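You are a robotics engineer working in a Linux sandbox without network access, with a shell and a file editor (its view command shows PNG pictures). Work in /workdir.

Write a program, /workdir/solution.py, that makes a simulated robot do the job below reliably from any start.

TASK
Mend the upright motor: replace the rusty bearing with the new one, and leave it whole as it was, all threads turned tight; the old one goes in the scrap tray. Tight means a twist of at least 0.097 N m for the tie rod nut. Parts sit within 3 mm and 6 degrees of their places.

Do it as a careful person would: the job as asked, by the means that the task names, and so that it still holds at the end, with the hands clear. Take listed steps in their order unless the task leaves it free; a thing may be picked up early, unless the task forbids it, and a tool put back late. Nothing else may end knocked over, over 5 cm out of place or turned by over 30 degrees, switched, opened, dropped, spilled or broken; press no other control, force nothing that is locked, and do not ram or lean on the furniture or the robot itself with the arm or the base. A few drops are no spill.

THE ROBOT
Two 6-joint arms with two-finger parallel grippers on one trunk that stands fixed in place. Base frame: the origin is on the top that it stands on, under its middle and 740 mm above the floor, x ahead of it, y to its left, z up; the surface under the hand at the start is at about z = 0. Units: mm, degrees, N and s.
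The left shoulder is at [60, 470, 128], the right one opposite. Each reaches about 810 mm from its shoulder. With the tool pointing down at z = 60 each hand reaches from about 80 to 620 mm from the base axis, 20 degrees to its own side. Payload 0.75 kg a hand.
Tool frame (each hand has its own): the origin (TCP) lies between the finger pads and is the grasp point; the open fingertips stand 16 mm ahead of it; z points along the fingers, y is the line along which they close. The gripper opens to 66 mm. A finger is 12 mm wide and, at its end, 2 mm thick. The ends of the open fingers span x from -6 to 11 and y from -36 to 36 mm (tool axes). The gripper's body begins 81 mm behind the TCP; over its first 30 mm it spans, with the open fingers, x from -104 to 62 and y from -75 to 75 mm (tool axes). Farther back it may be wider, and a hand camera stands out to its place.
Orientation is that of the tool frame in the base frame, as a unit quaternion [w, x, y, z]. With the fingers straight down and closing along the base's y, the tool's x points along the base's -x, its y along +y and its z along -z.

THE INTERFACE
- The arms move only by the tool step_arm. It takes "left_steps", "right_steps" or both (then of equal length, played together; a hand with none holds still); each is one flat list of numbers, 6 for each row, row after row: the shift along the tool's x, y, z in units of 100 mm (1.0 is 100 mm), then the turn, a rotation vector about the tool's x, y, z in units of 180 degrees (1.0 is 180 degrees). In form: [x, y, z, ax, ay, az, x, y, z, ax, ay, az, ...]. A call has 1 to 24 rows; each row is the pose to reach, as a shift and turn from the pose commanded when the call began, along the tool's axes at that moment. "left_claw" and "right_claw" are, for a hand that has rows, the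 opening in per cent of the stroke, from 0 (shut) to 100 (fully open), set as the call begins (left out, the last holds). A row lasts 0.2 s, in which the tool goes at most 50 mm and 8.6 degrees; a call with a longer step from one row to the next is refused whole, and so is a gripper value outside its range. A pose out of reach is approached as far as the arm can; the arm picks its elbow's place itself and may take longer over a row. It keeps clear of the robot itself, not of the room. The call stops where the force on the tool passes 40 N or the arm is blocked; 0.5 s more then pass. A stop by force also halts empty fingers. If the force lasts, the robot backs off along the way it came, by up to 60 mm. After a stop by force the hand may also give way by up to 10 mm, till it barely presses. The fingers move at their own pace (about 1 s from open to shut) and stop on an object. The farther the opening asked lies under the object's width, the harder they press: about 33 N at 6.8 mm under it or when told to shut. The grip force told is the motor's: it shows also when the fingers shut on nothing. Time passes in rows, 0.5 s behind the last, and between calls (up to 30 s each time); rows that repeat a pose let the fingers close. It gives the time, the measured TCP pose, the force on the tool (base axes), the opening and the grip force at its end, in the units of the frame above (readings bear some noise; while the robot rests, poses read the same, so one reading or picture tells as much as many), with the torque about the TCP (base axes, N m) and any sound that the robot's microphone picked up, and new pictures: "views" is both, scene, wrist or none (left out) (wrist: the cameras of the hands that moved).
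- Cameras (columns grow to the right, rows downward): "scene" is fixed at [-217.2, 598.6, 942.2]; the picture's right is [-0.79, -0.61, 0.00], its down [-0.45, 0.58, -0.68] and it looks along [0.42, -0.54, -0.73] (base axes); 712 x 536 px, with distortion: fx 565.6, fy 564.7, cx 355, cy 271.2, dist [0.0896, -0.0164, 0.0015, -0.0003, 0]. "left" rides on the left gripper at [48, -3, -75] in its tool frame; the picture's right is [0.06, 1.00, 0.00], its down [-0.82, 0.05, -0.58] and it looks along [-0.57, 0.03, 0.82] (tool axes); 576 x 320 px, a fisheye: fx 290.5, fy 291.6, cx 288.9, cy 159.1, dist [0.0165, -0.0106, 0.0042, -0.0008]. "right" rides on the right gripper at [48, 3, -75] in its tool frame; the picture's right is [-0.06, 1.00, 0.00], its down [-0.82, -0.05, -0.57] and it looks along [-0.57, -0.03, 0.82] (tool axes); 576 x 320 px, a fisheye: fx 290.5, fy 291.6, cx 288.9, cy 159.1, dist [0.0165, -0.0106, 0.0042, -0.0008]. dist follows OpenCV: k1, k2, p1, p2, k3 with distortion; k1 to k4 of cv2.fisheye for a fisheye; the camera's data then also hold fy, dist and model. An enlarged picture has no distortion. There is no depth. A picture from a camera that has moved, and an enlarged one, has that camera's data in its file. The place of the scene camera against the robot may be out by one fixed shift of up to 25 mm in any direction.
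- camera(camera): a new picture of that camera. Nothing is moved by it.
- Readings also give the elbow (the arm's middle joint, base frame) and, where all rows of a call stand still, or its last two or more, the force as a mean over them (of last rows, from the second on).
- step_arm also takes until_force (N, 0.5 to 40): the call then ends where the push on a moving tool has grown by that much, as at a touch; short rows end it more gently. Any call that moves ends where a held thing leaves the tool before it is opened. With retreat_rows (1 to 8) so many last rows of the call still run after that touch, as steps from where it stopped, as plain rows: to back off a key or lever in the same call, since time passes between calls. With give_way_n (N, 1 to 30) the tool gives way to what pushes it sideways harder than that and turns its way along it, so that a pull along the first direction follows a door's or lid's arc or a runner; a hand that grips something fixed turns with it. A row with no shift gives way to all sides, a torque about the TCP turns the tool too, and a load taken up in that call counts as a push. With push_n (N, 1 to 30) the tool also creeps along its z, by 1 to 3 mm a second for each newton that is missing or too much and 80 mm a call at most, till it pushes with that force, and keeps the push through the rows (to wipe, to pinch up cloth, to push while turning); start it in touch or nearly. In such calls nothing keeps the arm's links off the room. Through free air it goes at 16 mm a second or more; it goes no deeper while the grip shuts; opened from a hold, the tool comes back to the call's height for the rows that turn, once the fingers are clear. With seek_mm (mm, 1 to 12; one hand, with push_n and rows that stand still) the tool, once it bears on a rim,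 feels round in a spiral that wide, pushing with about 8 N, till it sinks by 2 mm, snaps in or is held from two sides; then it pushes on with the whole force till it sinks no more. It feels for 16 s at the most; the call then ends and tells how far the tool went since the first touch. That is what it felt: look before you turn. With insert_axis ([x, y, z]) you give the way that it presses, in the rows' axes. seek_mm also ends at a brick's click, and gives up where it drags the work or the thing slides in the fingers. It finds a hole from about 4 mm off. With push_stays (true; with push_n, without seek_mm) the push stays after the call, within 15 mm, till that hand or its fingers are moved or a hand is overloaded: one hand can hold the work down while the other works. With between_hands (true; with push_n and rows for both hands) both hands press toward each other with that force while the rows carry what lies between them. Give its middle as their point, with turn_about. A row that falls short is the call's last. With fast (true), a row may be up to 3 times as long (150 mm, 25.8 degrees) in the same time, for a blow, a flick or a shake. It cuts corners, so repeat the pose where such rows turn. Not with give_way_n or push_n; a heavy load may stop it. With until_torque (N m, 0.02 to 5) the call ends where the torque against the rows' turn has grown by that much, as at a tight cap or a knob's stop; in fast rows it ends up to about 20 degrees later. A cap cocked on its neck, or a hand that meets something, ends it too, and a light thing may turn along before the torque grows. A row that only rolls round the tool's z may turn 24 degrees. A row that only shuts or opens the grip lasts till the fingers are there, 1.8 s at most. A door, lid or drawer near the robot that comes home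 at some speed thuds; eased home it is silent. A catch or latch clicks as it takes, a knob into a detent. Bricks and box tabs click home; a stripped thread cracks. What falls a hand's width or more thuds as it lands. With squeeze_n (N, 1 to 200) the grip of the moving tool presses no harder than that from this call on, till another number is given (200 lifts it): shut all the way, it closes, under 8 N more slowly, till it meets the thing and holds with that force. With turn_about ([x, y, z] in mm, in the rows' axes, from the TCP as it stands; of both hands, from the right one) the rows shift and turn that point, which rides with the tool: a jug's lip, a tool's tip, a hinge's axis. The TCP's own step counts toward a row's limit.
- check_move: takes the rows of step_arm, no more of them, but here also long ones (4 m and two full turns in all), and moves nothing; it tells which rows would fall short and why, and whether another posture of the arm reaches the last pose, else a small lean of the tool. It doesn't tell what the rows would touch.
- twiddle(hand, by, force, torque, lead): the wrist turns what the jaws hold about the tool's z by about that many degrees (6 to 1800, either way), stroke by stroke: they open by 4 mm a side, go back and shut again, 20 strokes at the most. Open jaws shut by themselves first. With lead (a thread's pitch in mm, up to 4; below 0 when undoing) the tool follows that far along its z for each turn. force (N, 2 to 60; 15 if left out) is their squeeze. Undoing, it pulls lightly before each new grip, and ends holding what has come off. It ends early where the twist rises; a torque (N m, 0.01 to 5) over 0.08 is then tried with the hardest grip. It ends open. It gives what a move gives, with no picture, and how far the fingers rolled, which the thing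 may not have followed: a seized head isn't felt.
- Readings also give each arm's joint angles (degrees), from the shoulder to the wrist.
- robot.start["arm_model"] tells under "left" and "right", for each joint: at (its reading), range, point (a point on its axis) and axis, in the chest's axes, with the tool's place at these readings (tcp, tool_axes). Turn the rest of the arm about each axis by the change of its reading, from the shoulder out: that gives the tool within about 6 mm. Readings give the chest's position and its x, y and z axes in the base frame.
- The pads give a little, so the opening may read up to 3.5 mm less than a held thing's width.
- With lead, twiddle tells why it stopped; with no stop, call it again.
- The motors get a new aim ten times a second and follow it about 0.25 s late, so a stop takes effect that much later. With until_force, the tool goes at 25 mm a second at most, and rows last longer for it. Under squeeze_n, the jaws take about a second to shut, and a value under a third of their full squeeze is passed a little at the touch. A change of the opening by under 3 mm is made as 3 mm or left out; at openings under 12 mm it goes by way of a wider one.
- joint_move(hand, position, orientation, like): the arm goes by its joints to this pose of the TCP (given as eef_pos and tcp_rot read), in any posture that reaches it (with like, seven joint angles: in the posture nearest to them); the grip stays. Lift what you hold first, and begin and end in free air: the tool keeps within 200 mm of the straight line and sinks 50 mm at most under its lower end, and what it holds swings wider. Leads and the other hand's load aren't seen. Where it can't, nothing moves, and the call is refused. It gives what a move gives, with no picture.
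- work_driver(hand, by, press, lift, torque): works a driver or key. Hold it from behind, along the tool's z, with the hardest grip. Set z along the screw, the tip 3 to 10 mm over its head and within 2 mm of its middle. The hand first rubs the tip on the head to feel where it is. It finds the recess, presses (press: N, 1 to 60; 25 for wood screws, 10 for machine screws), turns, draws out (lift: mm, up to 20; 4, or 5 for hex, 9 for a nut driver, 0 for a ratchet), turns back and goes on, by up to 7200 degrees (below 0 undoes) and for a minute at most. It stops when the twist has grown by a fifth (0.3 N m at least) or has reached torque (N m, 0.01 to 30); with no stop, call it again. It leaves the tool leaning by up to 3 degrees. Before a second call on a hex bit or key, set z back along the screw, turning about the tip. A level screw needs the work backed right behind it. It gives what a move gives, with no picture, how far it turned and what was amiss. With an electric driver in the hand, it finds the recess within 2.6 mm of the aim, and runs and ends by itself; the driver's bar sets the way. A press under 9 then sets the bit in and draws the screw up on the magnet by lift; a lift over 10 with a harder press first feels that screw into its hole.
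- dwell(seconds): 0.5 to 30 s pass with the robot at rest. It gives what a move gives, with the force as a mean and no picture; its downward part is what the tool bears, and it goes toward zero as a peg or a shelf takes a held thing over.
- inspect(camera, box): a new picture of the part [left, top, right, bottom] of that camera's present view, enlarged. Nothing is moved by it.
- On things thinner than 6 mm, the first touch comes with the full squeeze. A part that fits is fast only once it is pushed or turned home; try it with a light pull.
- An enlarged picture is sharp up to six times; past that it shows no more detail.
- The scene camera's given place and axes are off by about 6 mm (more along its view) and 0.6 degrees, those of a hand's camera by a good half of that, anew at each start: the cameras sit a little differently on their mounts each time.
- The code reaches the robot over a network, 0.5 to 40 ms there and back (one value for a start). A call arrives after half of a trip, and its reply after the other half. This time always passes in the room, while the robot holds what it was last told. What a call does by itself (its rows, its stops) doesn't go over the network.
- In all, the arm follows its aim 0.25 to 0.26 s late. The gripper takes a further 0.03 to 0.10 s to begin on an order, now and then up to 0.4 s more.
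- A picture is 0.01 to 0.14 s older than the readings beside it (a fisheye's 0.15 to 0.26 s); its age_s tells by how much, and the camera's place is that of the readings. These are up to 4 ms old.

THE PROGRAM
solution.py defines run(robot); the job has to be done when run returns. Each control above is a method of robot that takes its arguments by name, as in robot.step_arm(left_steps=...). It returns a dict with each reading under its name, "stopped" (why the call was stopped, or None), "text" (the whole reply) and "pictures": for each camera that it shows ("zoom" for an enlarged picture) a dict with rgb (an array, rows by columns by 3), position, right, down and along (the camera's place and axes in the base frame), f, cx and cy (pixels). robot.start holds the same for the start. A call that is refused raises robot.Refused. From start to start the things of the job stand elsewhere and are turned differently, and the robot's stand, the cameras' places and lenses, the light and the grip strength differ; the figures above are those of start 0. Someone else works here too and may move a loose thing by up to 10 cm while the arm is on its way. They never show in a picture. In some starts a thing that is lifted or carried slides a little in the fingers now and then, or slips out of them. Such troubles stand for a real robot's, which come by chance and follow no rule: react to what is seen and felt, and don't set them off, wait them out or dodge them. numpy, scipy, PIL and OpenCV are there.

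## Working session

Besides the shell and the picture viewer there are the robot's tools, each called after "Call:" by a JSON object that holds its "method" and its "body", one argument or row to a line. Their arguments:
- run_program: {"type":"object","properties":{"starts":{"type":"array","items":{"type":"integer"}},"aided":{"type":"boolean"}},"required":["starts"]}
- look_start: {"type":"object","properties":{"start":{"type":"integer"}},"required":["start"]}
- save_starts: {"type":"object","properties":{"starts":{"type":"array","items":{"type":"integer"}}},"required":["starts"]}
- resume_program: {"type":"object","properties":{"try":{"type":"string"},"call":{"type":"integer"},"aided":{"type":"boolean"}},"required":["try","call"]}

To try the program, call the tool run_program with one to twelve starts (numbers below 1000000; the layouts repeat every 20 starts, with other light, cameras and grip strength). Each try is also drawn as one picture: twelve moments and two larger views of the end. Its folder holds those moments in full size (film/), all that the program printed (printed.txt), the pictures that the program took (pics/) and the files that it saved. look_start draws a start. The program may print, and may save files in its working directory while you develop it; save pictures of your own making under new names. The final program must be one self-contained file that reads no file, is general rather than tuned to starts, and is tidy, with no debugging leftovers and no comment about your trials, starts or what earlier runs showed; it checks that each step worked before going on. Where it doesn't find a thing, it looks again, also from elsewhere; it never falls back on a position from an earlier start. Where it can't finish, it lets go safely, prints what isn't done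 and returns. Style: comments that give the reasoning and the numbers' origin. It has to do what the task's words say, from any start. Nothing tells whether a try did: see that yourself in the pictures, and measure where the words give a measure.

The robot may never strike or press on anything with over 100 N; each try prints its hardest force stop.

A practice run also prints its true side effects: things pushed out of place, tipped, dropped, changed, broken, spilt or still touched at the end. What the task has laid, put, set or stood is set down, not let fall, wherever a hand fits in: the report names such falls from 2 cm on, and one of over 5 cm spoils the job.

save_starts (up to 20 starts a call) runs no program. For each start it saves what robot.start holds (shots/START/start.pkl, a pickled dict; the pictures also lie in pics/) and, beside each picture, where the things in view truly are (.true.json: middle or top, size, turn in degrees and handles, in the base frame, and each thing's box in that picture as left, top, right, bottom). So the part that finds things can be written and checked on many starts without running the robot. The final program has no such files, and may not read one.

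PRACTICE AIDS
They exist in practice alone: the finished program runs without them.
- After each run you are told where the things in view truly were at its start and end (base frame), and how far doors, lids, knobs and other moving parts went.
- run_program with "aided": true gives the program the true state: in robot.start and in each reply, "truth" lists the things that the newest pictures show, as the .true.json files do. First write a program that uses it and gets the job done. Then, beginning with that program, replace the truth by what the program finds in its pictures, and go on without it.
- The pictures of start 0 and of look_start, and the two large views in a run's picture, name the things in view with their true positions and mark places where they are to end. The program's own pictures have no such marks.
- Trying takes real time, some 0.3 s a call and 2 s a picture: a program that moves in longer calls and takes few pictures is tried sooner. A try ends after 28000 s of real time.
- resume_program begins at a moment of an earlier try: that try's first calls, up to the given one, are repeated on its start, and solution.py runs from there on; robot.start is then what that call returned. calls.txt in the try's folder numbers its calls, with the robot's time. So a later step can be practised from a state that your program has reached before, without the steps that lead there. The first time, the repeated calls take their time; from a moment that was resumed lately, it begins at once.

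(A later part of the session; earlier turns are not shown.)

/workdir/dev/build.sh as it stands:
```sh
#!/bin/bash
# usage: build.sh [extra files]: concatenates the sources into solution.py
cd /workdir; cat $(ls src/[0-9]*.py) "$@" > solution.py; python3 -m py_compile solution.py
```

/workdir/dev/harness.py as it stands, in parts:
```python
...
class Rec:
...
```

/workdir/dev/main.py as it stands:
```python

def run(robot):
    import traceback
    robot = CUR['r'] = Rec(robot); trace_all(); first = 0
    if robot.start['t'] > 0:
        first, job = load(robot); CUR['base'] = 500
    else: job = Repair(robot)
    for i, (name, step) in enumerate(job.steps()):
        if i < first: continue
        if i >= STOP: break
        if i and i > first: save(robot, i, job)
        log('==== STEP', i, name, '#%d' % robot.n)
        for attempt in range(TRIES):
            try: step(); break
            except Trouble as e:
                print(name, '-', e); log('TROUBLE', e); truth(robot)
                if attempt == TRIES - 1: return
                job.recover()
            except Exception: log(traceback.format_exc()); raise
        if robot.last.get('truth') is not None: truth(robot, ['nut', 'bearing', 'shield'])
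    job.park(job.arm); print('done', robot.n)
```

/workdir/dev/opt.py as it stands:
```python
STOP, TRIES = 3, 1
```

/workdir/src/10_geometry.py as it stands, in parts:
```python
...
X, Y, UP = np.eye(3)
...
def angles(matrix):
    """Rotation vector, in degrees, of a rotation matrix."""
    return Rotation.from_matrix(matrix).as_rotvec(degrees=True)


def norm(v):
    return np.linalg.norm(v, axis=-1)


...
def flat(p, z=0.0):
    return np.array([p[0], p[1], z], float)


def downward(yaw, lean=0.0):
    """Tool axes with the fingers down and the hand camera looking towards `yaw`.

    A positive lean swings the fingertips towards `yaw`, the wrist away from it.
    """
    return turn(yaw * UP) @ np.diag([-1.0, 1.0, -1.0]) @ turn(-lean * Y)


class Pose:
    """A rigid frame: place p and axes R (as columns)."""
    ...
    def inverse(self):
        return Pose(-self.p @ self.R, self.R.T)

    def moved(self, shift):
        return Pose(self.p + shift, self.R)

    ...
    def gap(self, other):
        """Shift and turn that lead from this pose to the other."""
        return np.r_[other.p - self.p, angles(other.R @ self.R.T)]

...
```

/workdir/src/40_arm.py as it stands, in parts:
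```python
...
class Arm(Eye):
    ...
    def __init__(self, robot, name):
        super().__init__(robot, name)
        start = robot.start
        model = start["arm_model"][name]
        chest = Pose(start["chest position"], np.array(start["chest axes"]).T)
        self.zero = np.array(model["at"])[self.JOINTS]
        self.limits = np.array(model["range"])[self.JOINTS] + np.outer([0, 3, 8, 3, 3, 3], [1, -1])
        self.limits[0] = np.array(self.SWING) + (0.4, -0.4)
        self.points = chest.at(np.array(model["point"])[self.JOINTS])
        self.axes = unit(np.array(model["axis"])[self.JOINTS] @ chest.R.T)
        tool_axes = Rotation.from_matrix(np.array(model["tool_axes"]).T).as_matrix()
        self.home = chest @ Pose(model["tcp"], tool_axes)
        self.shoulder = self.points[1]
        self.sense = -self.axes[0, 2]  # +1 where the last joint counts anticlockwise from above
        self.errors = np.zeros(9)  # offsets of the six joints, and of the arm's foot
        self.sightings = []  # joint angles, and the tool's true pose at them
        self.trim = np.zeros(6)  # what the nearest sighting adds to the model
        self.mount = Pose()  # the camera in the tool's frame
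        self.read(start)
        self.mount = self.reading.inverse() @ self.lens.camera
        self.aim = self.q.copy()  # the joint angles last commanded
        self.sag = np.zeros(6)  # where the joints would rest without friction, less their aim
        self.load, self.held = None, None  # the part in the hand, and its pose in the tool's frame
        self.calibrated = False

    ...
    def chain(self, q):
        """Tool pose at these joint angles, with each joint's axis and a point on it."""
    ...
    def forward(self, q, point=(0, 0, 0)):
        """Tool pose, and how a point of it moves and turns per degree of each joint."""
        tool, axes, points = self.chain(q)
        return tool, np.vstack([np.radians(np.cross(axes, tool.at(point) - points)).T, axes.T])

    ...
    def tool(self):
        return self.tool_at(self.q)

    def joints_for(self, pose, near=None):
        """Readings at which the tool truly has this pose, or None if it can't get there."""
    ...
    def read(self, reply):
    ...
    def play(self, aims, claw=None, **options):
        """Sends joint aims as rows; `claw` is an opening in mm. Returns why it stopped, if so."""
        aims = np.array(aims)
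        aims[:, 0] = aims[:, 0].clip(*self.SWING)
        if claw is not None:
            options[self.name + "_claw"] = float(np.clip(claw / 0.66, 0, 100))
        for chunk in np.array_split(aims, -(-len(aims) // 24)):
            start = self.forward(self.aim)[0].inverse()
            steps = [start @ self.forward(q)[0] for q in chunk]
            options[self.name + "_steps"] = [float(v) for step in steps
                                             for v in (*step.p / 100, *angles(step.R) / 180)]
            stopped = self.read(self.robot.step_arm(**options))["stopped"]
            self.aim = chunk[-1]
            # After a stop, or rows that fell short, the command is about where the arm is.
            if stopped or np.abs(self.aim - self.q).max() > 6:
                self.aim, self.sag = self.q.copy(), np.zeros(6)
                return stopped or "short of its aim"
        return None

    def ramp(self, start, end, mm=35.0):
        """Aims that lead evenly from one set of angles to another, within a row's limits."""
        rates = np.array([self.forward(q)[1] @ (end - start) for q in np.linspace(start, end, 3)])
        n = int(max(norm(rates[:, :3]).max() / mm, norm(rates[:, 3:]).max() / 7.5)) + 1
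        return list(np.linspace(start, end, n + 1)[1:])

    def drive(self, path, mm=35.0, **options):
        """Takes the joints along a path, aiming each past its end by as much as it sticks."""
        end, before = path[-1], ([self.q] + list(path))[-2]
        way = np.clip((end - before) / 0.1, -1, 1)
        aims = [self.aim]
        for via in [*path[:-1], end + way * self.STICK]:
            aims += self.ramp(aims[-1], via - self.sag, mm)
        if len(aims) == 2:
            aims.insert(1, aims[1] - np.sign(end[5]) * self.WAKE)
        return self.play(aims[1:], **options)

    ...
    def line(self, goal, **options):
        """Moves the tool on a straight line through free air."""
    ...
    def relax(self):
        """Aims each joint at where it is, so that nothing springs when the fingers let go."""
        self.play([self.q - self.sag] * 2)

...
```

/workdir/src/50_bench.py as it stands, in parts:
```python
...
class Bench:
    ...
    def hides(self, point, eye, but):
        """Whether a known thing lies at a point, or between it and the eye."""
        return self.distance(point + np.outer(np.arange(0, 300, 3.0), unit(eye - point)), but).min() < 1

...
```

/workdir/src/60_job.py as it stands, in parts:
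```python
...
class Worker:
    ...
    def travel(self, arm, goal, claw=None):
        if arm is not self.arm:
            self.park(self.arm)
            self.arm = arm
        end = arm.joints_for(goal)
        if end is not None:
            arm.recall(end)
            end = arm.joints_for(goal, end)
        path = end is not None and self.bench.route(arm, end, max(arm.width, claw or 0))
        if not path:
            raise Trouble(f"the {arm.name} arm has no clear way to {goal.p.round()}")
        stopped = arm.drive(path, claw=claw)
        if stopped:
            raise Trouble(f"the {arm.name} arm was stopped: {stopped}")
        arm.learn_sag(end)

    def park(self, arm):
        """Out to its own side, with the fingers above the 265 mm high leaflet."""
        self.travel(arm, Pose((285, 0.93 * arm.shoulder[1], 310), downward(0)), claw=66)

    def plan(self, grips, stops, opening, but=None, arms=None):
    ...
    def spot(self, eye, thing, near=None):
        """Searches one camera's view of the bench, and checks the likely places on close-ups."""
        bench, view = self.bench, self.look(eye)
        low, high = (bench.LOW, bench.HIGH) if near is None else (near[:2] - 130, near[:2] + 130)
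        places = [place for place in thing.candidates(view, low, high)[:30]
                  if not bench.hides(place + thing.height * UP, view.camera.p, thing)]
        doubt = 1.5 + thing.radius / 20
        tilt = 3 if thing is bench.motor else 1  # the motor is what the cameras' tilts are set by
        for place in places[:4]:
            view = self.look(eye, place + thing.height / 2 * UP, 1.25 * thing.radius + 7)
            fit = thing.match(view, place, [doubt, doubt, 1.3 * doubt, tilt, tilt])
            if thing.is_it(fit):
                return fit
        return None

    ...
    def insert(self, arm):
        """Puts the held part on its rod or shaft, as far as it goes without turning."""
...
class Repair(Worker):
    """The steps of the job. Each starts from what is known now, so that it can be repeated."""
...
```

View /workdir/pics/a.png

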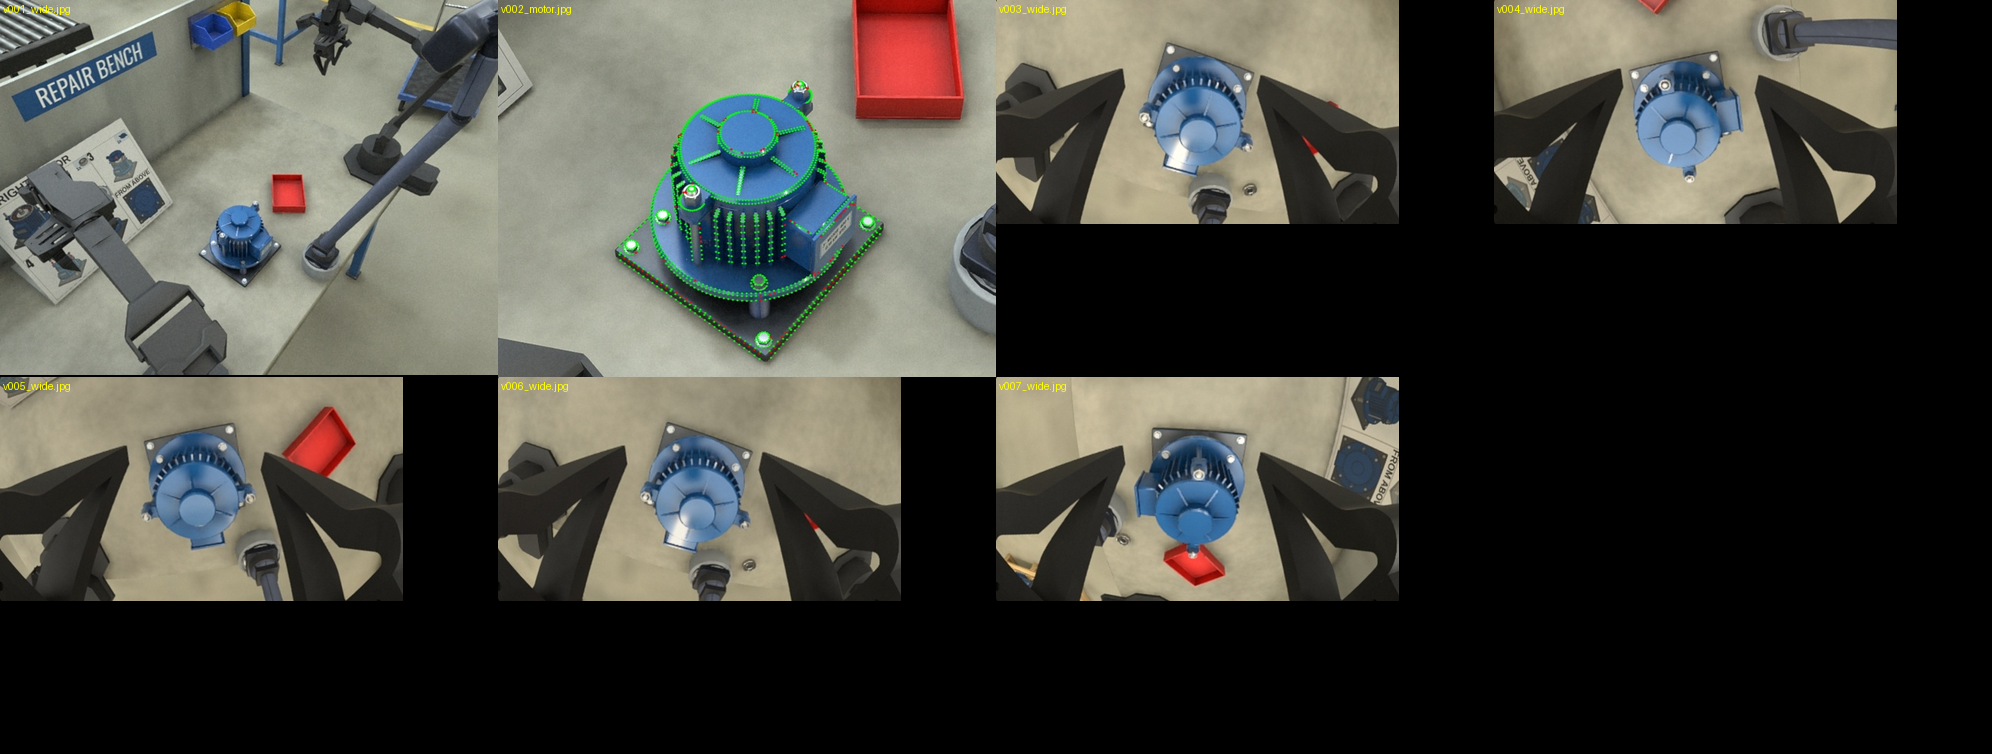

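```bash
cd /workdir; cat > dev/t11.py <<'E'

def run(robot):
    robot = CUR['r'] = Rec(robot); job = Repair(robot); r = robot.r
    for a in job.arms:
        x, y, z, w = Rotation.from_matrix(a.reading.R).as_quat(); q0 = a.q.copy(); p0 = a.reading
        rep = robot.joint_move(hand=a.name, position=[float(v) for v in p0.p], orientation=[float(v) for v in (w, x, y, z)])
        a.read(rep); print(a.name, rep['t'], rep['stopped'], 'after joint_move', a.q - q0, p0.gap(a.reading))
    job.park(job.arms[1]); a = job.arms[0]
    for P, yaw in (((285, 437, 310), 0), ((200, 168, 250), 0), ((200, 32, 250), 90), ((150, 300, 60), -90), ((230, 0, 300), -150), ((285, 437, 310), 0)):
        q = a.joints_for(Pose(P, downward(yaw))); L = []
        if a.tool.p[2] < 200: a.line(a.tool.moved(200 * UP))
        a.line(Pose(flat(P, 300), downward(yaw)))
        for s in (1, -1):
            a.play(a.ramp(a.aim, q - s * 2) + a.ramp(q - s * 2, q) + [q]); L.append(a.q - q)
        print(P, 'sag', np.mean(L, 0), 'stick', (L[1] - L[0]) / 2)
    def check(a, *qs):
        rows = []
        for q in qs:
            s = a.forward(a.aim)[0].inverse() @ a.forward(np.array(q, float))[0]; rows += [float(v) for v in (*s.p / 100, *angles(s.R) / 180)]
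        return 'every' in r.check_move(**{a.name + '_steps': rows})['text']
    for q4 in (0, 40):
        for q6 in (0, 45, 90, 135, 165):
            print(q4, q6, [q5 for q5 in (100, 108, 116, 122) if not check(a, [30, 0, 60, q4, q5, q6])])
E
dev/build.sh dev/harness.py dev/trace.py dev/t11.py
```

```text
(no output)
```

Call:
{"method": "run_program", "body": {
  "starts": [0,21],
  "aided": true
}}

```text
start 0: the program crashed; ended at 35 s after 18 calls; force stops 0; side effects: none; picture: runs/026_start0/film.png
truly, at the start (base frame, mm): ribbed end shield middle [200.0, 100.0, 139.0], turned -90.0 degrees; new bearing middle [27.0, -95.0, 6.0], turned -101.0 degrees; tie rod nut middle [200.0, 168.0, 142.0], turned -90.0 degrees; tie rod nut middle [200.0, 32.0, 142.0], turned -90.0 degrees; scrap tray top [213.0, -157.0, 4.0], turned -52.0 degrees; scrap tray middle [213.0, -157.0, 16.0], turned -52.0 degrees; leaflet middle [567.0, 304.0, 133.0], turned -88.0 degrees
truly, at the end (base frame, mm): ribbed end shield middle [200.0, 100.0, 139.0], turned -90.0 degrees; new bearing middle [27.0, -95.0, 6.0], turned -101.0 degrees; tie rod nut middle [200.0, 168.0, 142.0], turned -90.0 degrees; tie rod nut middle [200.0, 32.0, 142.0], turned -90.0 degrees; scrap tray top [213.0, -157.0, 4.0], turned -52.0 degrees; scrap tray middle [213.0, -157.0, 16.0], turned -52.0 degrees; leaflet middle [567.0, 304.0, 133.0], turned -88.0 degrees
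left 0.8 None after joint_move [-0.01  0.34 -0.06 -0.04  0.16 -0.01] [ 0.5  -0.4  -2.1   0.34  0.23  0.  ]
right 1.5 None after joint_move [-0.05  0.34  0.7  -0.06 -0.12  0.02] [ 0.7   0.1  -5.9  -0.8   0.45 -0.11]
(285, 437, 310) sag [ 0.18  0.55  0.47 -0.06  0.12 -0.07] stick [ 0.3   0.33  0.37  0.19 -0.02  0.38]
(200, 168, 250) sag [-0.07  0.7   0.49 -0.06  0.16 -0.07] stick [0.2  0.43 0.47 0.24 0.11 0.42]
(200, 32, 250) sag [ 0.1   1.11  0.7  -0.   -0.25 -0.07] stick [0.26 0.48 0.28 0.15 0.05 0.32]
(150, 300, 60) sag [-0.29  0.23  0.55 -0.14  0.04 -0.21] stick [ 0.14  0.45  0.38  0.25  0.06 -0.12]
Traceback (most recent call last):
  File "solution.py", line 1705, in run
    a.line(Pose(flat(P, 300), downward(yaw)))
    ~~~~~~^^^^^^^^^^^^^^^^^^^^^^^^^^^^^^^^^^^
  File "solution.py", line 709, in line
    raise Trouble(f"the {self.name} arm can't reach {goal.p.round()}")
<run_path>.Trouble: the left arm can't reach [230.   0. 300.]

start 21: the program crashed; ended at 19 s after 13 calls; force stops 0; side effects: none; picture: runs/026_start21/film.png
truly, at the start (base frame, mm): ribbed end shield middle [200.0, -100.0, 139.0], turned -90.0 degrees; new bearing middle [52.0, -149.0, 6.0], turned -102.0 degrees; tie rod nut middle [200.0, -32.0, 142.0], turned -90.0 degrees; tie rod nut middle [200.0, -168.0, 142.0], turned -90.0 degrees; scrap tray top [222.0, -324.0, 4.0], turned -5.0 degrees; scrap tray middle [222.0, -324.0, 16.0], turned -5.0 degrees; leaflet middle [460.0, 180.0, 133.0], turned -104.0 degrees
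truly, at the end (base frame, mm): ribbed end shield middle [200.0, -100.0, 139.0], turned -90.0 degrees; new bearing middle [52.0, -149.0, 6.0], turned -102.0 degrees; tie rod nut middle [200.0, -32.0, 142.0], turned -90.0 degrees; tie rod nut middle [200.0, -168.0, 142.0], turned -90.0 degrees; scrap tray top [222.0, -324.0, 4.0], turned -5.0 degrees; scrap tray middle [222.0, -324.0, 16.0], turned -5.0 degrees; leaflet middle [460.0, 180.0, 133.0], turned -104.0 degrees
left 0.7 None after joint_move [ 0.02  0.08  0.09  0.07 -0.03  0.02] [ 0.2  -0.3  -0.8   0.    0.11  0.  ]
right 1.5 None after joint_move [ 0.02  0.05  0.17  0.06 -0.04 -0.04] [ 0.    0.3  -1.1   0.    0.23  0.11]
(285, 437, 310) sag [0.11 0.35 0.48 0.06 0.27 0.16] stick [ 0.2   0.26  0.45  0.1   0.18 -0.08]
(200, 168, 250) sag [ 0.08  0.93  0.41 -0.03 -0.01  0.16] stick [0.35 0.66 0.53 0.12 0.14 0.19]
(200, 32, 250) sag [-0.13  1.2   0.15  0.25  0.23 -0.  ] stick [0.25 0.86 0.04 0.04 0.35 0.32]
Traceback (most recent call last):
  File "solution.py", line 1705, in run
    a.line(Pose(flat(P, 300), downward(yaw)))
    ~~~~~~^^^^^^^^^^^^^^^^^^^^^^^^^^^^^^^^^^^
  File "solution.py", line 709, in line
    raise Trouble(f"the {self.name} arm can't reach {goal.p.round()}")
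<run_path>.Trouble: the left arm can't reach [150. 300. 300.]
```

```bash
cd /workdir; python3 - <<'E'
p='src/40_arm.py'; s=open(p).read()
s=s.replace("""        self.sag = np.zeros(6)  # where the joints would rest without friction, less their aim
""","""        self.in_step = False  # whether that is known exactly
        self.sag = np.zeros(6)  # learnt on the way, on top of the usual droop
""")
s=s.replace("""                self.aim, self.sag = self.q.copy(), np.zeros(6)
                return stopped or "short of its aim"
        return None
""","""                self.aim, self.in_step = self.aim_for(self.q), False
                return stopped or "short of its aim"
        return None

    def get_in_step(self):
        \"\"\"Rows count from the last command, which can't be read; a joint move sets it outright.\"\"\"
        aim = self.aim_for(self.q)
        pose = self.forward(aim)[0]
        x, y, z, w = Rotation.from_matrix(pose.R).as_quat().tolist()
        try:
            self.read(self.robot.joint_move(hand=self.name, position=pose.p.tolist(),
                                            orientation=[w, x, y, z],
                                            like=np.insert(aim, 2, 0).tolist()))
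        except self.robot.Refused:
            return
        self.aim, self.sag, self.in_step = aim, np.zeros(6), True

    def aim_for(self, q):
        \"\"\"Shoulder and elbow droop (measured); the shoulder the more, the farther it reaches.\"\"\"
        out = norm((self.chain(q)[2][4] - self.shoulder)[:2])
        return q - self.sag - [0, 0.003 * (out - 80), 0.5, 0, 0, 0]
""")
s=s.replace("self.ramp(aims[-1], via - self.sag, mm)","self.ramp(aims[-1], self.aim_for(via), mm)")
s=s.replace("self.play([self.q - self.sag] * 2)","self.play([self.aim_for(self.q)] * 2)")
s=s.replace("        self.aim = self.q.copy()  # the joint angles last commanded\n        self.in_step = False  # whether that is known exactly\n        self.sag = np.zeros(6)  # learnt on the way, on top of the usual droop\n","        self.sag = np.zeros(6)  # learnt on the way, on top of the usual droop\n        self.aim = self.aim_for(self.q)  # the joint angles last commanded\n        self.in_step = False  # whether those are known exactly\n")
open(p,'w').write(s)
p='src/60_job.py'; s=open(p).read()
s=s.replace("""        end = arm.joints_for(goal)
        if end is not None:
            arm.recall""","""        if not arm.in_step:
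            arm.get_in_step()
        end = arm.joints_for(goal)
        if end is not None:
            arm.recall""")
s=s.replace("""        self.travel(arm, Pose((285, 0.93 * arm.shoulder[1], 310), downward(0)), claw=66)
""","""        place = Pose((285, 0.93 * arm.shoulder[1], 310), downward(0))
        if norm(arm.tool.p - place.p) > 25:
            self.travel(arm, place, claw=66)
""")
s=s.replace("""                  if not bench.hides(place + thing.height * UP, view.camera.p, thing)]""","""                  if thing is bench.motor
                  or not bench.hides(place + thing.height * UP, view.camera.p, thing)]""")
open(p,'w').write(s)
E
cat > dev/t11.py <<'E'

def run(robot):
    robot = CUR['r'] = Rec(robot); job = Repair(robot); r = robot.r
    job.park(job.arms[0]); job.park(job.arms[1]); a = job.arms[0]
    def check(a, *qs):
        rows = []
        for q in qs:
            s = a.forward(a.aim)[0].inverse() @ a.forward(np.array(q, float))[0]; rows += [float(v) for v in (*s.p / 100, *angles(s.R) / 180)]
        return 'every' in r.check_move(**{a.name + '_steps': rows})['text']
    for q4 in (0, 40):
        for q6 in (0, 45, 90, 135, 165):
            print(q4, q6, [q5 for q5 in (100, 108, 116, 122) if not check(a, [30, 0, 60, q4, q5, q6])])
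    for q2, q3 in ((-30, 130), (-20, 145), (-10, 155), (0, 162), (-50, 120), (-70, 130)):
        print(q2, q3, a.forward(np.array([30, q2, q3, 0, 180 - q2 - q3, 0.]))[0].p, [q6 for q6 in (0, 90, 165) if not check(a, [30, q2, q3, 0, 180 - q2 - q3, q6])])
E
dev/build.sh dev/harness.py dev/trace.py dev/t11.py
```

```text
(no output)
```

Call:
{"method": "run_program", "body": {
  "starts": [0],
  "aided": true
}}

```text
start 0: the program ran to its end; ended at 8 s after 62 calls; force stops 0; side effects: none; picture: runs/027_start0/film.png
truly, at the start (base frame, mm): ribbed end shield middle [200.0, 100.0, 139.0], turned -90.0 degrees; new bearing middle [27.0, -95.0, 6.0], turned -101.0 degrees; tie rod nut middle [200.0, 168.0, 142.0], turned -90.0 degrees; tie rod nut middle [200.0, 32.0, 142.0], turned -90.0 degrees; scrap tray top [213.0, -157.0, 4.0], turned -52.0 degrees; scrap tray middle [213.0, -157.0, 16.0], turned -52.0 degrees; leaflet middle [567.0, 304.0, 133.0], turned -88.0 degrees
truly, at the end (base frame, mm): ribbed end shield middle [200.0, 100.0, 139.0], turned -90.0 degrees; new bearing middle [27.0, -95.0, 6.0], turned -101.0 degrees; tie rod nut middle [200.0, 168.0, 142.0], turned -90.0 degrees; tie rod nut middle [200.0, 32.0, 142.0], turned -90.0 degrees; scrap tray top [213.0, -157.0, 4.0], turned -52.0 degrees; leaflet middle [567.0, 304.0, 133.0], turned -88.0 degrees; scrap tray middle [213.0, -157.0, 16.0], turned -52.0 degrees
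0 0 []
0 45 []
0 90 []
0 135 []
0 165 []
40 0 []
40 45 []
40 90 []
40 135 []
40 165 [122]
-30 130 [230.63 371.42 165.85] []
-20 145 [232.43 370.38  58.54] []
-10 155 [214.69 380.62 -11.64] [0, 90, 165]
0 162 [191.85 393.8  -57.  ] [0, 90, 165]
-50 120 [138.27 424.75 269.43] []
-70 130 [ 58.5  470.8  236.93] []
```

```bash
cd /workdir; echo "STOP, TRIES = 5, 1" > dev/opt.py; dev/build.sh dev/harness.py dev/trace.py dev/opt.py dev/main.py
```

```text
(no output)
```

Call:
{"method": "run_program", "body": {
  "starts": [0],
  "aided": true
}}

```text
start 0: the program ran to its end; ended at 390 s after 275 calls; force stops 0; side effects: none; picture: runs/028_start0/film.png
truly, at the start (base frame, mm): ribbed end shield middle [200.0, 100.0, 139.0], turned -90.0 degrees; new bearing middle [27.0, -95.0, 6.0], turned -101.0 degrees; tie rod nut middle [200.0, 168.0, 142.0], turned -90.0 degrees; tie rod nut middle [200.0, 32.0, 142.0], turned -90.0 degrees; scrap tray top [213.0, -157.0, 4.0], turned -52.0 degrees; scrap tray middle [213.0, -157.0, 16.0], turned -52.0 degrees; leaflet middle [567.0, 304.0, 133.0], turned -88.0 degrees
truly, at the end (base frame, mm): ribbed end shield middle [200.0, 100.0, 139.0], turned -90.0 degrees; new bearing middle [27.0, -95.0, 6.0], turned -101.0 degrees; tie rod nut middle [213.0, 302.0, 6.0], turned -45.0 degrees; tie rod nut middle [133.0, 261.0, 6.0], turned -60.0 degrees; scrap tray top [213.0, -157.0, 4.0], turned -52.0 degrees; leaflet middle [567.0, 304.0, 133.0], turned -88.0 degrees; scrap tray middle [213.0, -157.0, 16.0], turned -52.0 degrees
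done 275
```

```bash
cd /workdir; ls; wc -l src/*.py dev/*.py; ls runs | tail -5; ls runs/028_start0 | head -50
```

```text
__pycache__
dev
pics
runs
shots
solution.py
src
start0
   104 src/10_geometry.py
   190 src/20_shapes.py
   203 src/30_vision.py
   299 src/40_arm.py
   293 src/50_bench.py
   507 src/60_job.py
    26 dev/ba.py
    66 dev/base.py
    17 dev/common.py
    28 dev/fing.py
    48 dev/fing2.py
    33 dev/fit.py
    60 dev/harness.py
    15 dev/ident.py
    21 dev/lib.py
    21 dev/main.py
    13 dev/mos.py
     1 dev/opt.py
    20 dev/plot.py
    23 dev/t1.py
    17 dev/t10.py
    14 dev/t11.py
    26 dev/t2.py
    28 dev/t3.py
    26 dev/t4.py
    23 dev/t5.py
    15 dev/t6.py
    19 dev/t7.py
    17 dev/t8.py
    12 dev/t9.py
    61 dev/trace.py
    14 dev/tri.py
    61 dev/trk.py
   108 dev/vis.py
  2429 total
025_start0
026_start0
026_start21
027_start0
028_start0
calls.txt
ck_244.4.pkl
ck_74.8.pkl
ck_76.4.pkl
ck_89.0.pkl
film
film.png
log.txt
pics
printed.txt
solution.py
v001_wide.jpg
v001_wide.vw
v002_motor.jpg
v002_motor.vw
v003_wide.jpg
v003_wide.vw
v004_motor.jpg
v004_motor.vw
v005_fix.jpg
v005_fix.vw
v006_fix.jpg
v006_fix.vw
v007_fix.jpg
v007_fix.vw
v008_fix.jpg
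v008_fix.vw
v009_fix.jpg
v009_fix.vw
v010_wide.jpg
v010_wide.vw
v011_motor.jpg
v011_motor.vw
v012_fix.jpg
v012_fix.vw
v013_fix.jpg
v013_fix.vw
v014_fix.jpg
v014_fix.vw
v015_fix.jpg
v015_fix.vw
v016_wide.jpg
v016_wide.vw
v017_scrap_tray.jpg
v017_scrap_tray.vw
v018_wide.jpg
v018_wide.vw
v019_new_bearing.jpg
v019_new_bearing.vw
v020_new_bearing.jpg
```

```bash
cd /workdir; cat src/10_geometry.py src/20_shapes.py
```

```text
from functools import partial

import cv2
import numpy as np
from scipy.optimize import least_squares
from scipy.spatial.transform import Rotation

X, Y, UP = np.eye(3)


class Trouble(Exception):
    """A step did not work and could not be put right."""


# ---------------------------------------------------------------- geometry

def turn(vector):
    """Rotation matrix of a rotation vector in degrees."""
    return Rotation.from_rotvec(vector, degrees=True).as_matrix()


def angles(matrix):
    """Rotation vector, in degrees, of a rotation matrix."""
    return Rotation.from_matrix(matrix).as_rotvec(degrees=True)


def norm(v):
    return np.linalg.norm(v, axis=-1)


def unit(v):
    return v / norm(v)[..., None]


def radial(degrees):
    a = np.radians(degrees)
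    return np.stack([np.cos(a), np.sin(a), 0 * a], -1)


def beyond(value, limit):
    return max(0.0, value - limit)


def heading(v):
    return np.degrees(np.arctan2(v[1], v[0]))


def wrap(a, period=360):
    return (a + period / 2) % period - period / 2


def flat(p, z=0.0):
    return np.array([p[0], p[1], z], float)


def downward(yaw, lean=0.0):
    """Tool axes with the fingers down and the hand camera looking towards `yaw`.

    A positive lean swings the fingertips towards `yaw`, the wrist away from it.
    """
    return turn(yaw * UP) @ np.diag([-1.0, 1.0, -1.0]) @ turn(-lean * Y)


class Pose:
    """A rigid frame: place p and axes R (as columns)."""

    def __init__(self, p=(0, 0, 0), R=np.eye(3)):
        self.p, self.R = np.array(p, float), np.array(R, float)

    def __matmul__(self, other):
        return Pose(self.at(other.p), self.R @ other.R)

    def at(self, points):
        return np.asarray(points, float) @ self.R.T + self.p

    def local(self, points):
        return (np.asarray(points, float) - self.p) @ self.R

    def inverse(self):
        return Pose(-self.p @ self.R, self.R.T)

    def moved(self, shift):
        return Pose(self.p + shift, self.R)

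    def nudged(self, x, pivot):
        """Turned by x[3:] about the pivot, then shifted by x[:3]."""
        Q = turn(x[3:])
        return Pose(pivot + Q @ (self.p - pivot) + x[:3], Q @ self.R)

    def gap(self, other):
        """Shift and turn that lead from this pose to the other."""
        return np.r_[other.p - self.p, angles(other.R @ self.R.T)]

    @property
    def yaw(self):
        return heading(self.R[:, 0])

    @property
    def tilt(self):
        return np.degrees(np.arccos(min(1.0, abs(self.R[2, 2]))))


def upright(p, yaw=0.0):
    return Pose(p, turn(yaw * UP))


# ---------------------------------------------------------------- shapes

class Shape:
    """Points on the edges of a body, and the solids that can hide them.

    Each edge row holds a point, its tangent and the normals of the two faces that meet there.
    """

    def __init__(self, *parts):
        self.rows, self.sides, self.cylinders, self.boxes = (
            sum((getattr(part, name) for part in parts), [])
            for name in ("rows", "sides", "cylinders", "boxes"))

    def add(self, *fields):
        self.rows.append(np.stack(np.broadcast_arrays(*fields), 1).astype(float))

    def line(self, a, b, face1, face2, n):
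        a, b = np.array(a, float), np.array(b, float)
        self.add(a + (b - a) * ((np.arange(n) + 0.5) / n)[:, None], unit(b - a), face1, face2)

    def lathe(self, profile, n, at=(0, 0), foot=0.0, arc=(0, 360)):
        """Circles at the corners of an (r, z) profile that runs up outside, then inward."""
        profile = np.array(profile, float) + (0, foot)
        run = unit(np.diff(profile, axis=0))
        e = radial(arc[0] + (np.arange(n) + 0.5) * (arc[1] - arc[0]) / n)
        for i in range(1, len(profile) - 1):
            faces = [dz * e - dr * UP for dr, dz in run[i - 1:i + 1]]
            self.add(flat(at, profile[i, 1]) + profile[i, 0] * e, np.cross(UP, e), *faces)

    def seen_from(self, eye):
        """Points and tangents of the edges that an eye at this place can see."""
        rows = list(self.rows)
        for x, y, r, z0, z1, n in self.sides:  # outlines of round sides depend on the eye
            d = eye[:2] - (x, y)
            half = np.degrees(np.arccos(min(1, r / norm(d))))
            for e in radial(heading(d) + np.array([-half, half])):
                P = flat((x, y)) + r * e + np.linspace(z0, z1, n)[:, None] * UP
                rows.append(np.stack(np.broadcast_arrays(P, UP, eye - P, eye - P), 1))
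        rows = np.concatenate(rows)
        to_eye = unit(eye - rows[:, 0])
        rows = rows[np.einsum("nfk,nk->nf", rows[:, 2:], to_eye).max(1) > 0.05]
        rows = rows[~self.hides(rows[:, 0], eye)]
        return rows[:, 0], rows[:, 1]

    def hides(self, P, eye):
        """Whether the way from each point to the eye cuts through over 0.8 mm of a solid."""
        D = unit(eye - P)
        hidden = np.zeros(len(P), bool)

        def slab(o, d, low, high):
            d = np.where(np.abs(d) < 1e-9, 1e-9, d)
            return np.sort([(low - o) / d, (high - o) / d], axis=0)

        for x, y, r, z0, z1 in self.cylinders:
            o = P[:, :2] - (x, y)
            a, b = (D[:, :2] ** 2).sum(1) + 1e-9, (o * D[:, :2]).sum(1)
            h = np.sqrt(np.maximum(b * b - a * ((o * o).sum(1) - r * r), 0))
            t0, t1 = slab(P[:, 2], D[:, 2], z0, z1)
            hidden |= np.minimum(t1, (h - b) / a) > np.maximum(t0, (-h - b) / a).clip(0) + 0.8
        for yaw, low, high in self.boxes:
            Q = turn(yaw * UP)
            t0, t1 = slab(P @ Q, D @ Q, np.array(low), np.array(high))
            hidden |= t1.min(1) > t0.max(1).clip(0) + 0.8
        return hidden


# All dimensions (mm) are measured from enlarged pictures. A part's frame has its origin under
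# its middle. The motor's has the tie rods on its y axis and the terminal box at -x.
RODS, ROD_TOP = (68.0, -68.0), 150.0
SHAFT_TOP, BEARING_SEAT = 148.0, 135.0
SHIELD_SEAT, NUT_SEAT = 125.0, 136.0
PITCH = 1.25  # the nuts are M8
THREAD_START = NUT_SEAT + 6 * PITCH  # a nut is free after six turns, and rests here
TRAY_HALF, TRAY_FLOOR, TRAY_RIM = np.array([70.0, 50.0]), 4.0, 32.0
TIP = 16.0  # the fingertips stand this far ahead of the TCP


def housing_shape():
    s = Shape()
    for e in radial(np.arange(0, 360, 90.0)):
        t = np.cross(UP, e)
        for half, z, *faces in ((82.7, 9.6, UP, e + UP), (84, 8.3, e, e + UP), (84, 0, e, e)):
            s.line(half * e - 80 * t + z * UP, half * e + 80 * t + z * UP, *faces, 30)
        for half, z in ((73.1, 15.0), (52.1, 54.2)):  # bolts of the plate and of the flange
            at = ((e + t) * half)[:2]
            s.lathe([(4.8, z - 1), (4.8, z), (0, z)], 14, at)
            s.lathe([(6.6, z - 6), (6.6, z - 4.8), (0, z - 4.8)], 14, at)
            s.cylinders.append((*at, 4.8, z - 6, z - 0.5))
    s.lathe([(83, 40.1), (84, 40.1), (84, 47.2), (82.5, 48.7), (0, 48.7)], 140)
    s.cylinders += [(0, 0, 83.5, 40, 47.2), (0, 0, 55.7, 48, 122.3)]
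    for yaw in range(5, 360, 10):  # cooling fins, left out at the rods and at the box
        if abs(yaw % 180 - 90) < 10 or abs(yaw - 180) < 20:
            continue
        e = radial(float(yaw))
        t = np.cross(UP, e)
        s.boxes.append((yaw, (50, -1.2, 58), (63.1, 1.2, 118.8)))
        for side in (-1.2 * t, 1.2 * t):
            corner = 63.1 * e + side + 118.8 * UP
            s.line(63.1 * e + side + 58 * UP, corner, e, unit(side), 7)
            s.line(57 * e + side + 121.6 * UP, corner, UP + e / 2, unit(side), 3)
    s.boxes.append((0, (-88.7, -22.7, 62), (-40, 22.7, 111.5)))  # the terminal box
    for x, y, side in ((-89.2, -23.2, -1), (-85.2, 23.2, 1)):
        s.line((x, -22, 113), (x, 22, 113), side * X, UP, 16)
        s.line((-82, y, 112.1), (-60, y, 112.1), side * Y, UP, 10)
    for y in RODS:
        s.sides.append((0, y, 4, 54, 110, 10))
        s.lathe([(4, 147), (2.67, ROD_TOP), (0, ROD_TOP)], 12, (0, y))
        s.cylinders.append((0, y, 3.8, 50, 147))
        s.boxes.append((0, (-8.5, y - 9, 115), (8.5, y + 9, 124.7)))
    return s


def inside_shape():
    """What shows when the shield is off: the housing's rim, the rotor and the shaft."""
    s = Shape()
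    s.lathe([(55.9, 120), (55.9, 124.8), (52, 124.8)], 100)
    s.lathe([(52, 125), (52, 127.4), (50.8, 129), (47, 128.8), (47, 120)], 100)
    s.lathe([(26.9, 110), (26.9, 122.6), (0, 122.6)], 70)
    s.lathe([(10.1, 123), (10.1, BEARING_SEAT), (0, BEARING_SEAT)], 24)
    s.lathe([(7.5, 140), (7.5, 146.4), (6.05, SHAFT_TOP), (0, SHAFT_TOP)], 24)
    s.cylinders += [(0, 0, 9.8, 120, 134.6), (0, 0, 7.2, 120, 146.2)]
    s.sides += [(0, y, 4, 127, 146, 8) for y in RODS]
    return s


def shield_shape(foot=0.0):
    s = Shape()
    s.lathe([(56, 0), (56, 8.8), (54, 10.9), (0, 10.9)], 140, foot=foot)
    s.lathe([(23.5, 15), (23.5, 25.8), (21.5, 28), (0, 28)], 60, foot=foot)  # the hub
    s.cylinders += [(0, 0, r, foot, foot + z)
                    for r, z in ((55.7, 8.8), (53.7, 10.6), (23.2, 25.8), (21.2, 27.7))]
    s.sides += [(0, 0, 23.5, foot + 16, foot + 24, 4), (0, 0, 56, foot + 1, foot + 8, 3)]
    for e in radial(np.arange(0, 360, 60.0)):  # ribs
        for side in (-1.3 * np.cross(UP, e), 1.3 * np.cross(UP, e)):
            s.line(24 * e + side + (foot + 14.6) * UP, 49.7 * e + side + (foot + 11.4) * UP,
                   UP, unit(side), 10)
    for y in RODS:  # lugs
        out = np.sign(y) * 90
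        s.lathe([(9.9, 0), (9.9, 10.5), (0, 10.5)], 24, (0, y), foot, (out - 110, out + 110))
        s.cylinders.append((0, y, 9.5, foot, foot + 10))
        s.boxes.append((out, (54, -7, foot), (68, 7, foot + 10.5)))
    return s


def bearing_shape(foot=0.0):
    s = Shape()
    s.lathe([(16, 0), (17.5, 0.9), (17.5, 10.1), (16, 11)], 60, foot=foot)
    s.lathe([(16, 11), (14.8, 10.9), (10.4, 10.9), (8.4, 11), (7.5, 10)], 48, foot=foot)
    s.sides.append((0, 0, 17.5, foot + 2, foot + 9, 3))
    s.cylinders.append((0, 0, 17.2, foot + 0.5, foot + 10))
    return s


def nut_shape():
    """A hexagon nut with corners on its x axis and a chamfered top."""
    s = Shape()
    s.lathe([(7, 10), (6.35, 10.9), (4.95, 10.9), (4.2, 10.1)], 30)
    for yaw in range(0, 360, 60):
        a, face, b = radial(yaw + np.array([0.0, 30, 60]))
        s.line(7.5 * a, 7.5 * b, face, face, 8)
        s.line(7.5 * a + UP, 7.5 * a + 9 * UP, face, radial(yaw - 30.0), 6)
    s.cylinders.append((0, 0, 6.3, 0, 10))
    return s


def tray_shape():
    s = Shape()
    for yaw in range(0, 360, 90):
        e, t = radial(yaw + np.array([0.0, 90]))
        out, half = TRAY_HALF if yaw % 180 == 0 else TRAY_HALF[::-1]
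        for inset, z, *faces in ((0, 0, e, e), (0, TRAY_RIM, e, UP), (3, TRAY_RIM, UP, UP)):
            middle = (out - inset) * e + z * UP
            s.line(middle - (half - 4) * t, middle + (half - 4) * t, *faces, 30)
        s.line(out * e + half * t, out * e + half * t + TRAY_RIM * UP, e, t, 8)
    return s


def finger_shape(width):
    """Outline of the two fingertips as the hand camera sees it, in the tool's frame."""
    s = Shape()
    for side in (-1, 1):
        def corner(x, y, z):
            return x, side * (width / 2 - 0.09 + y), z
        far, near, outer = corner(-1.58, 0, TIP), corner(8.45, 0, TIP), corner(8.45, 1.59, TIP)
        for a, b, n in ((far, near, 14), (near, outer, 2), (far, corner(-13.09, 3.22, -16), 24),
                        (outer, corner(14.62, 16.27, -16), 24)):
            s.line(a, b, -UP, -UP, n)
    return s
```

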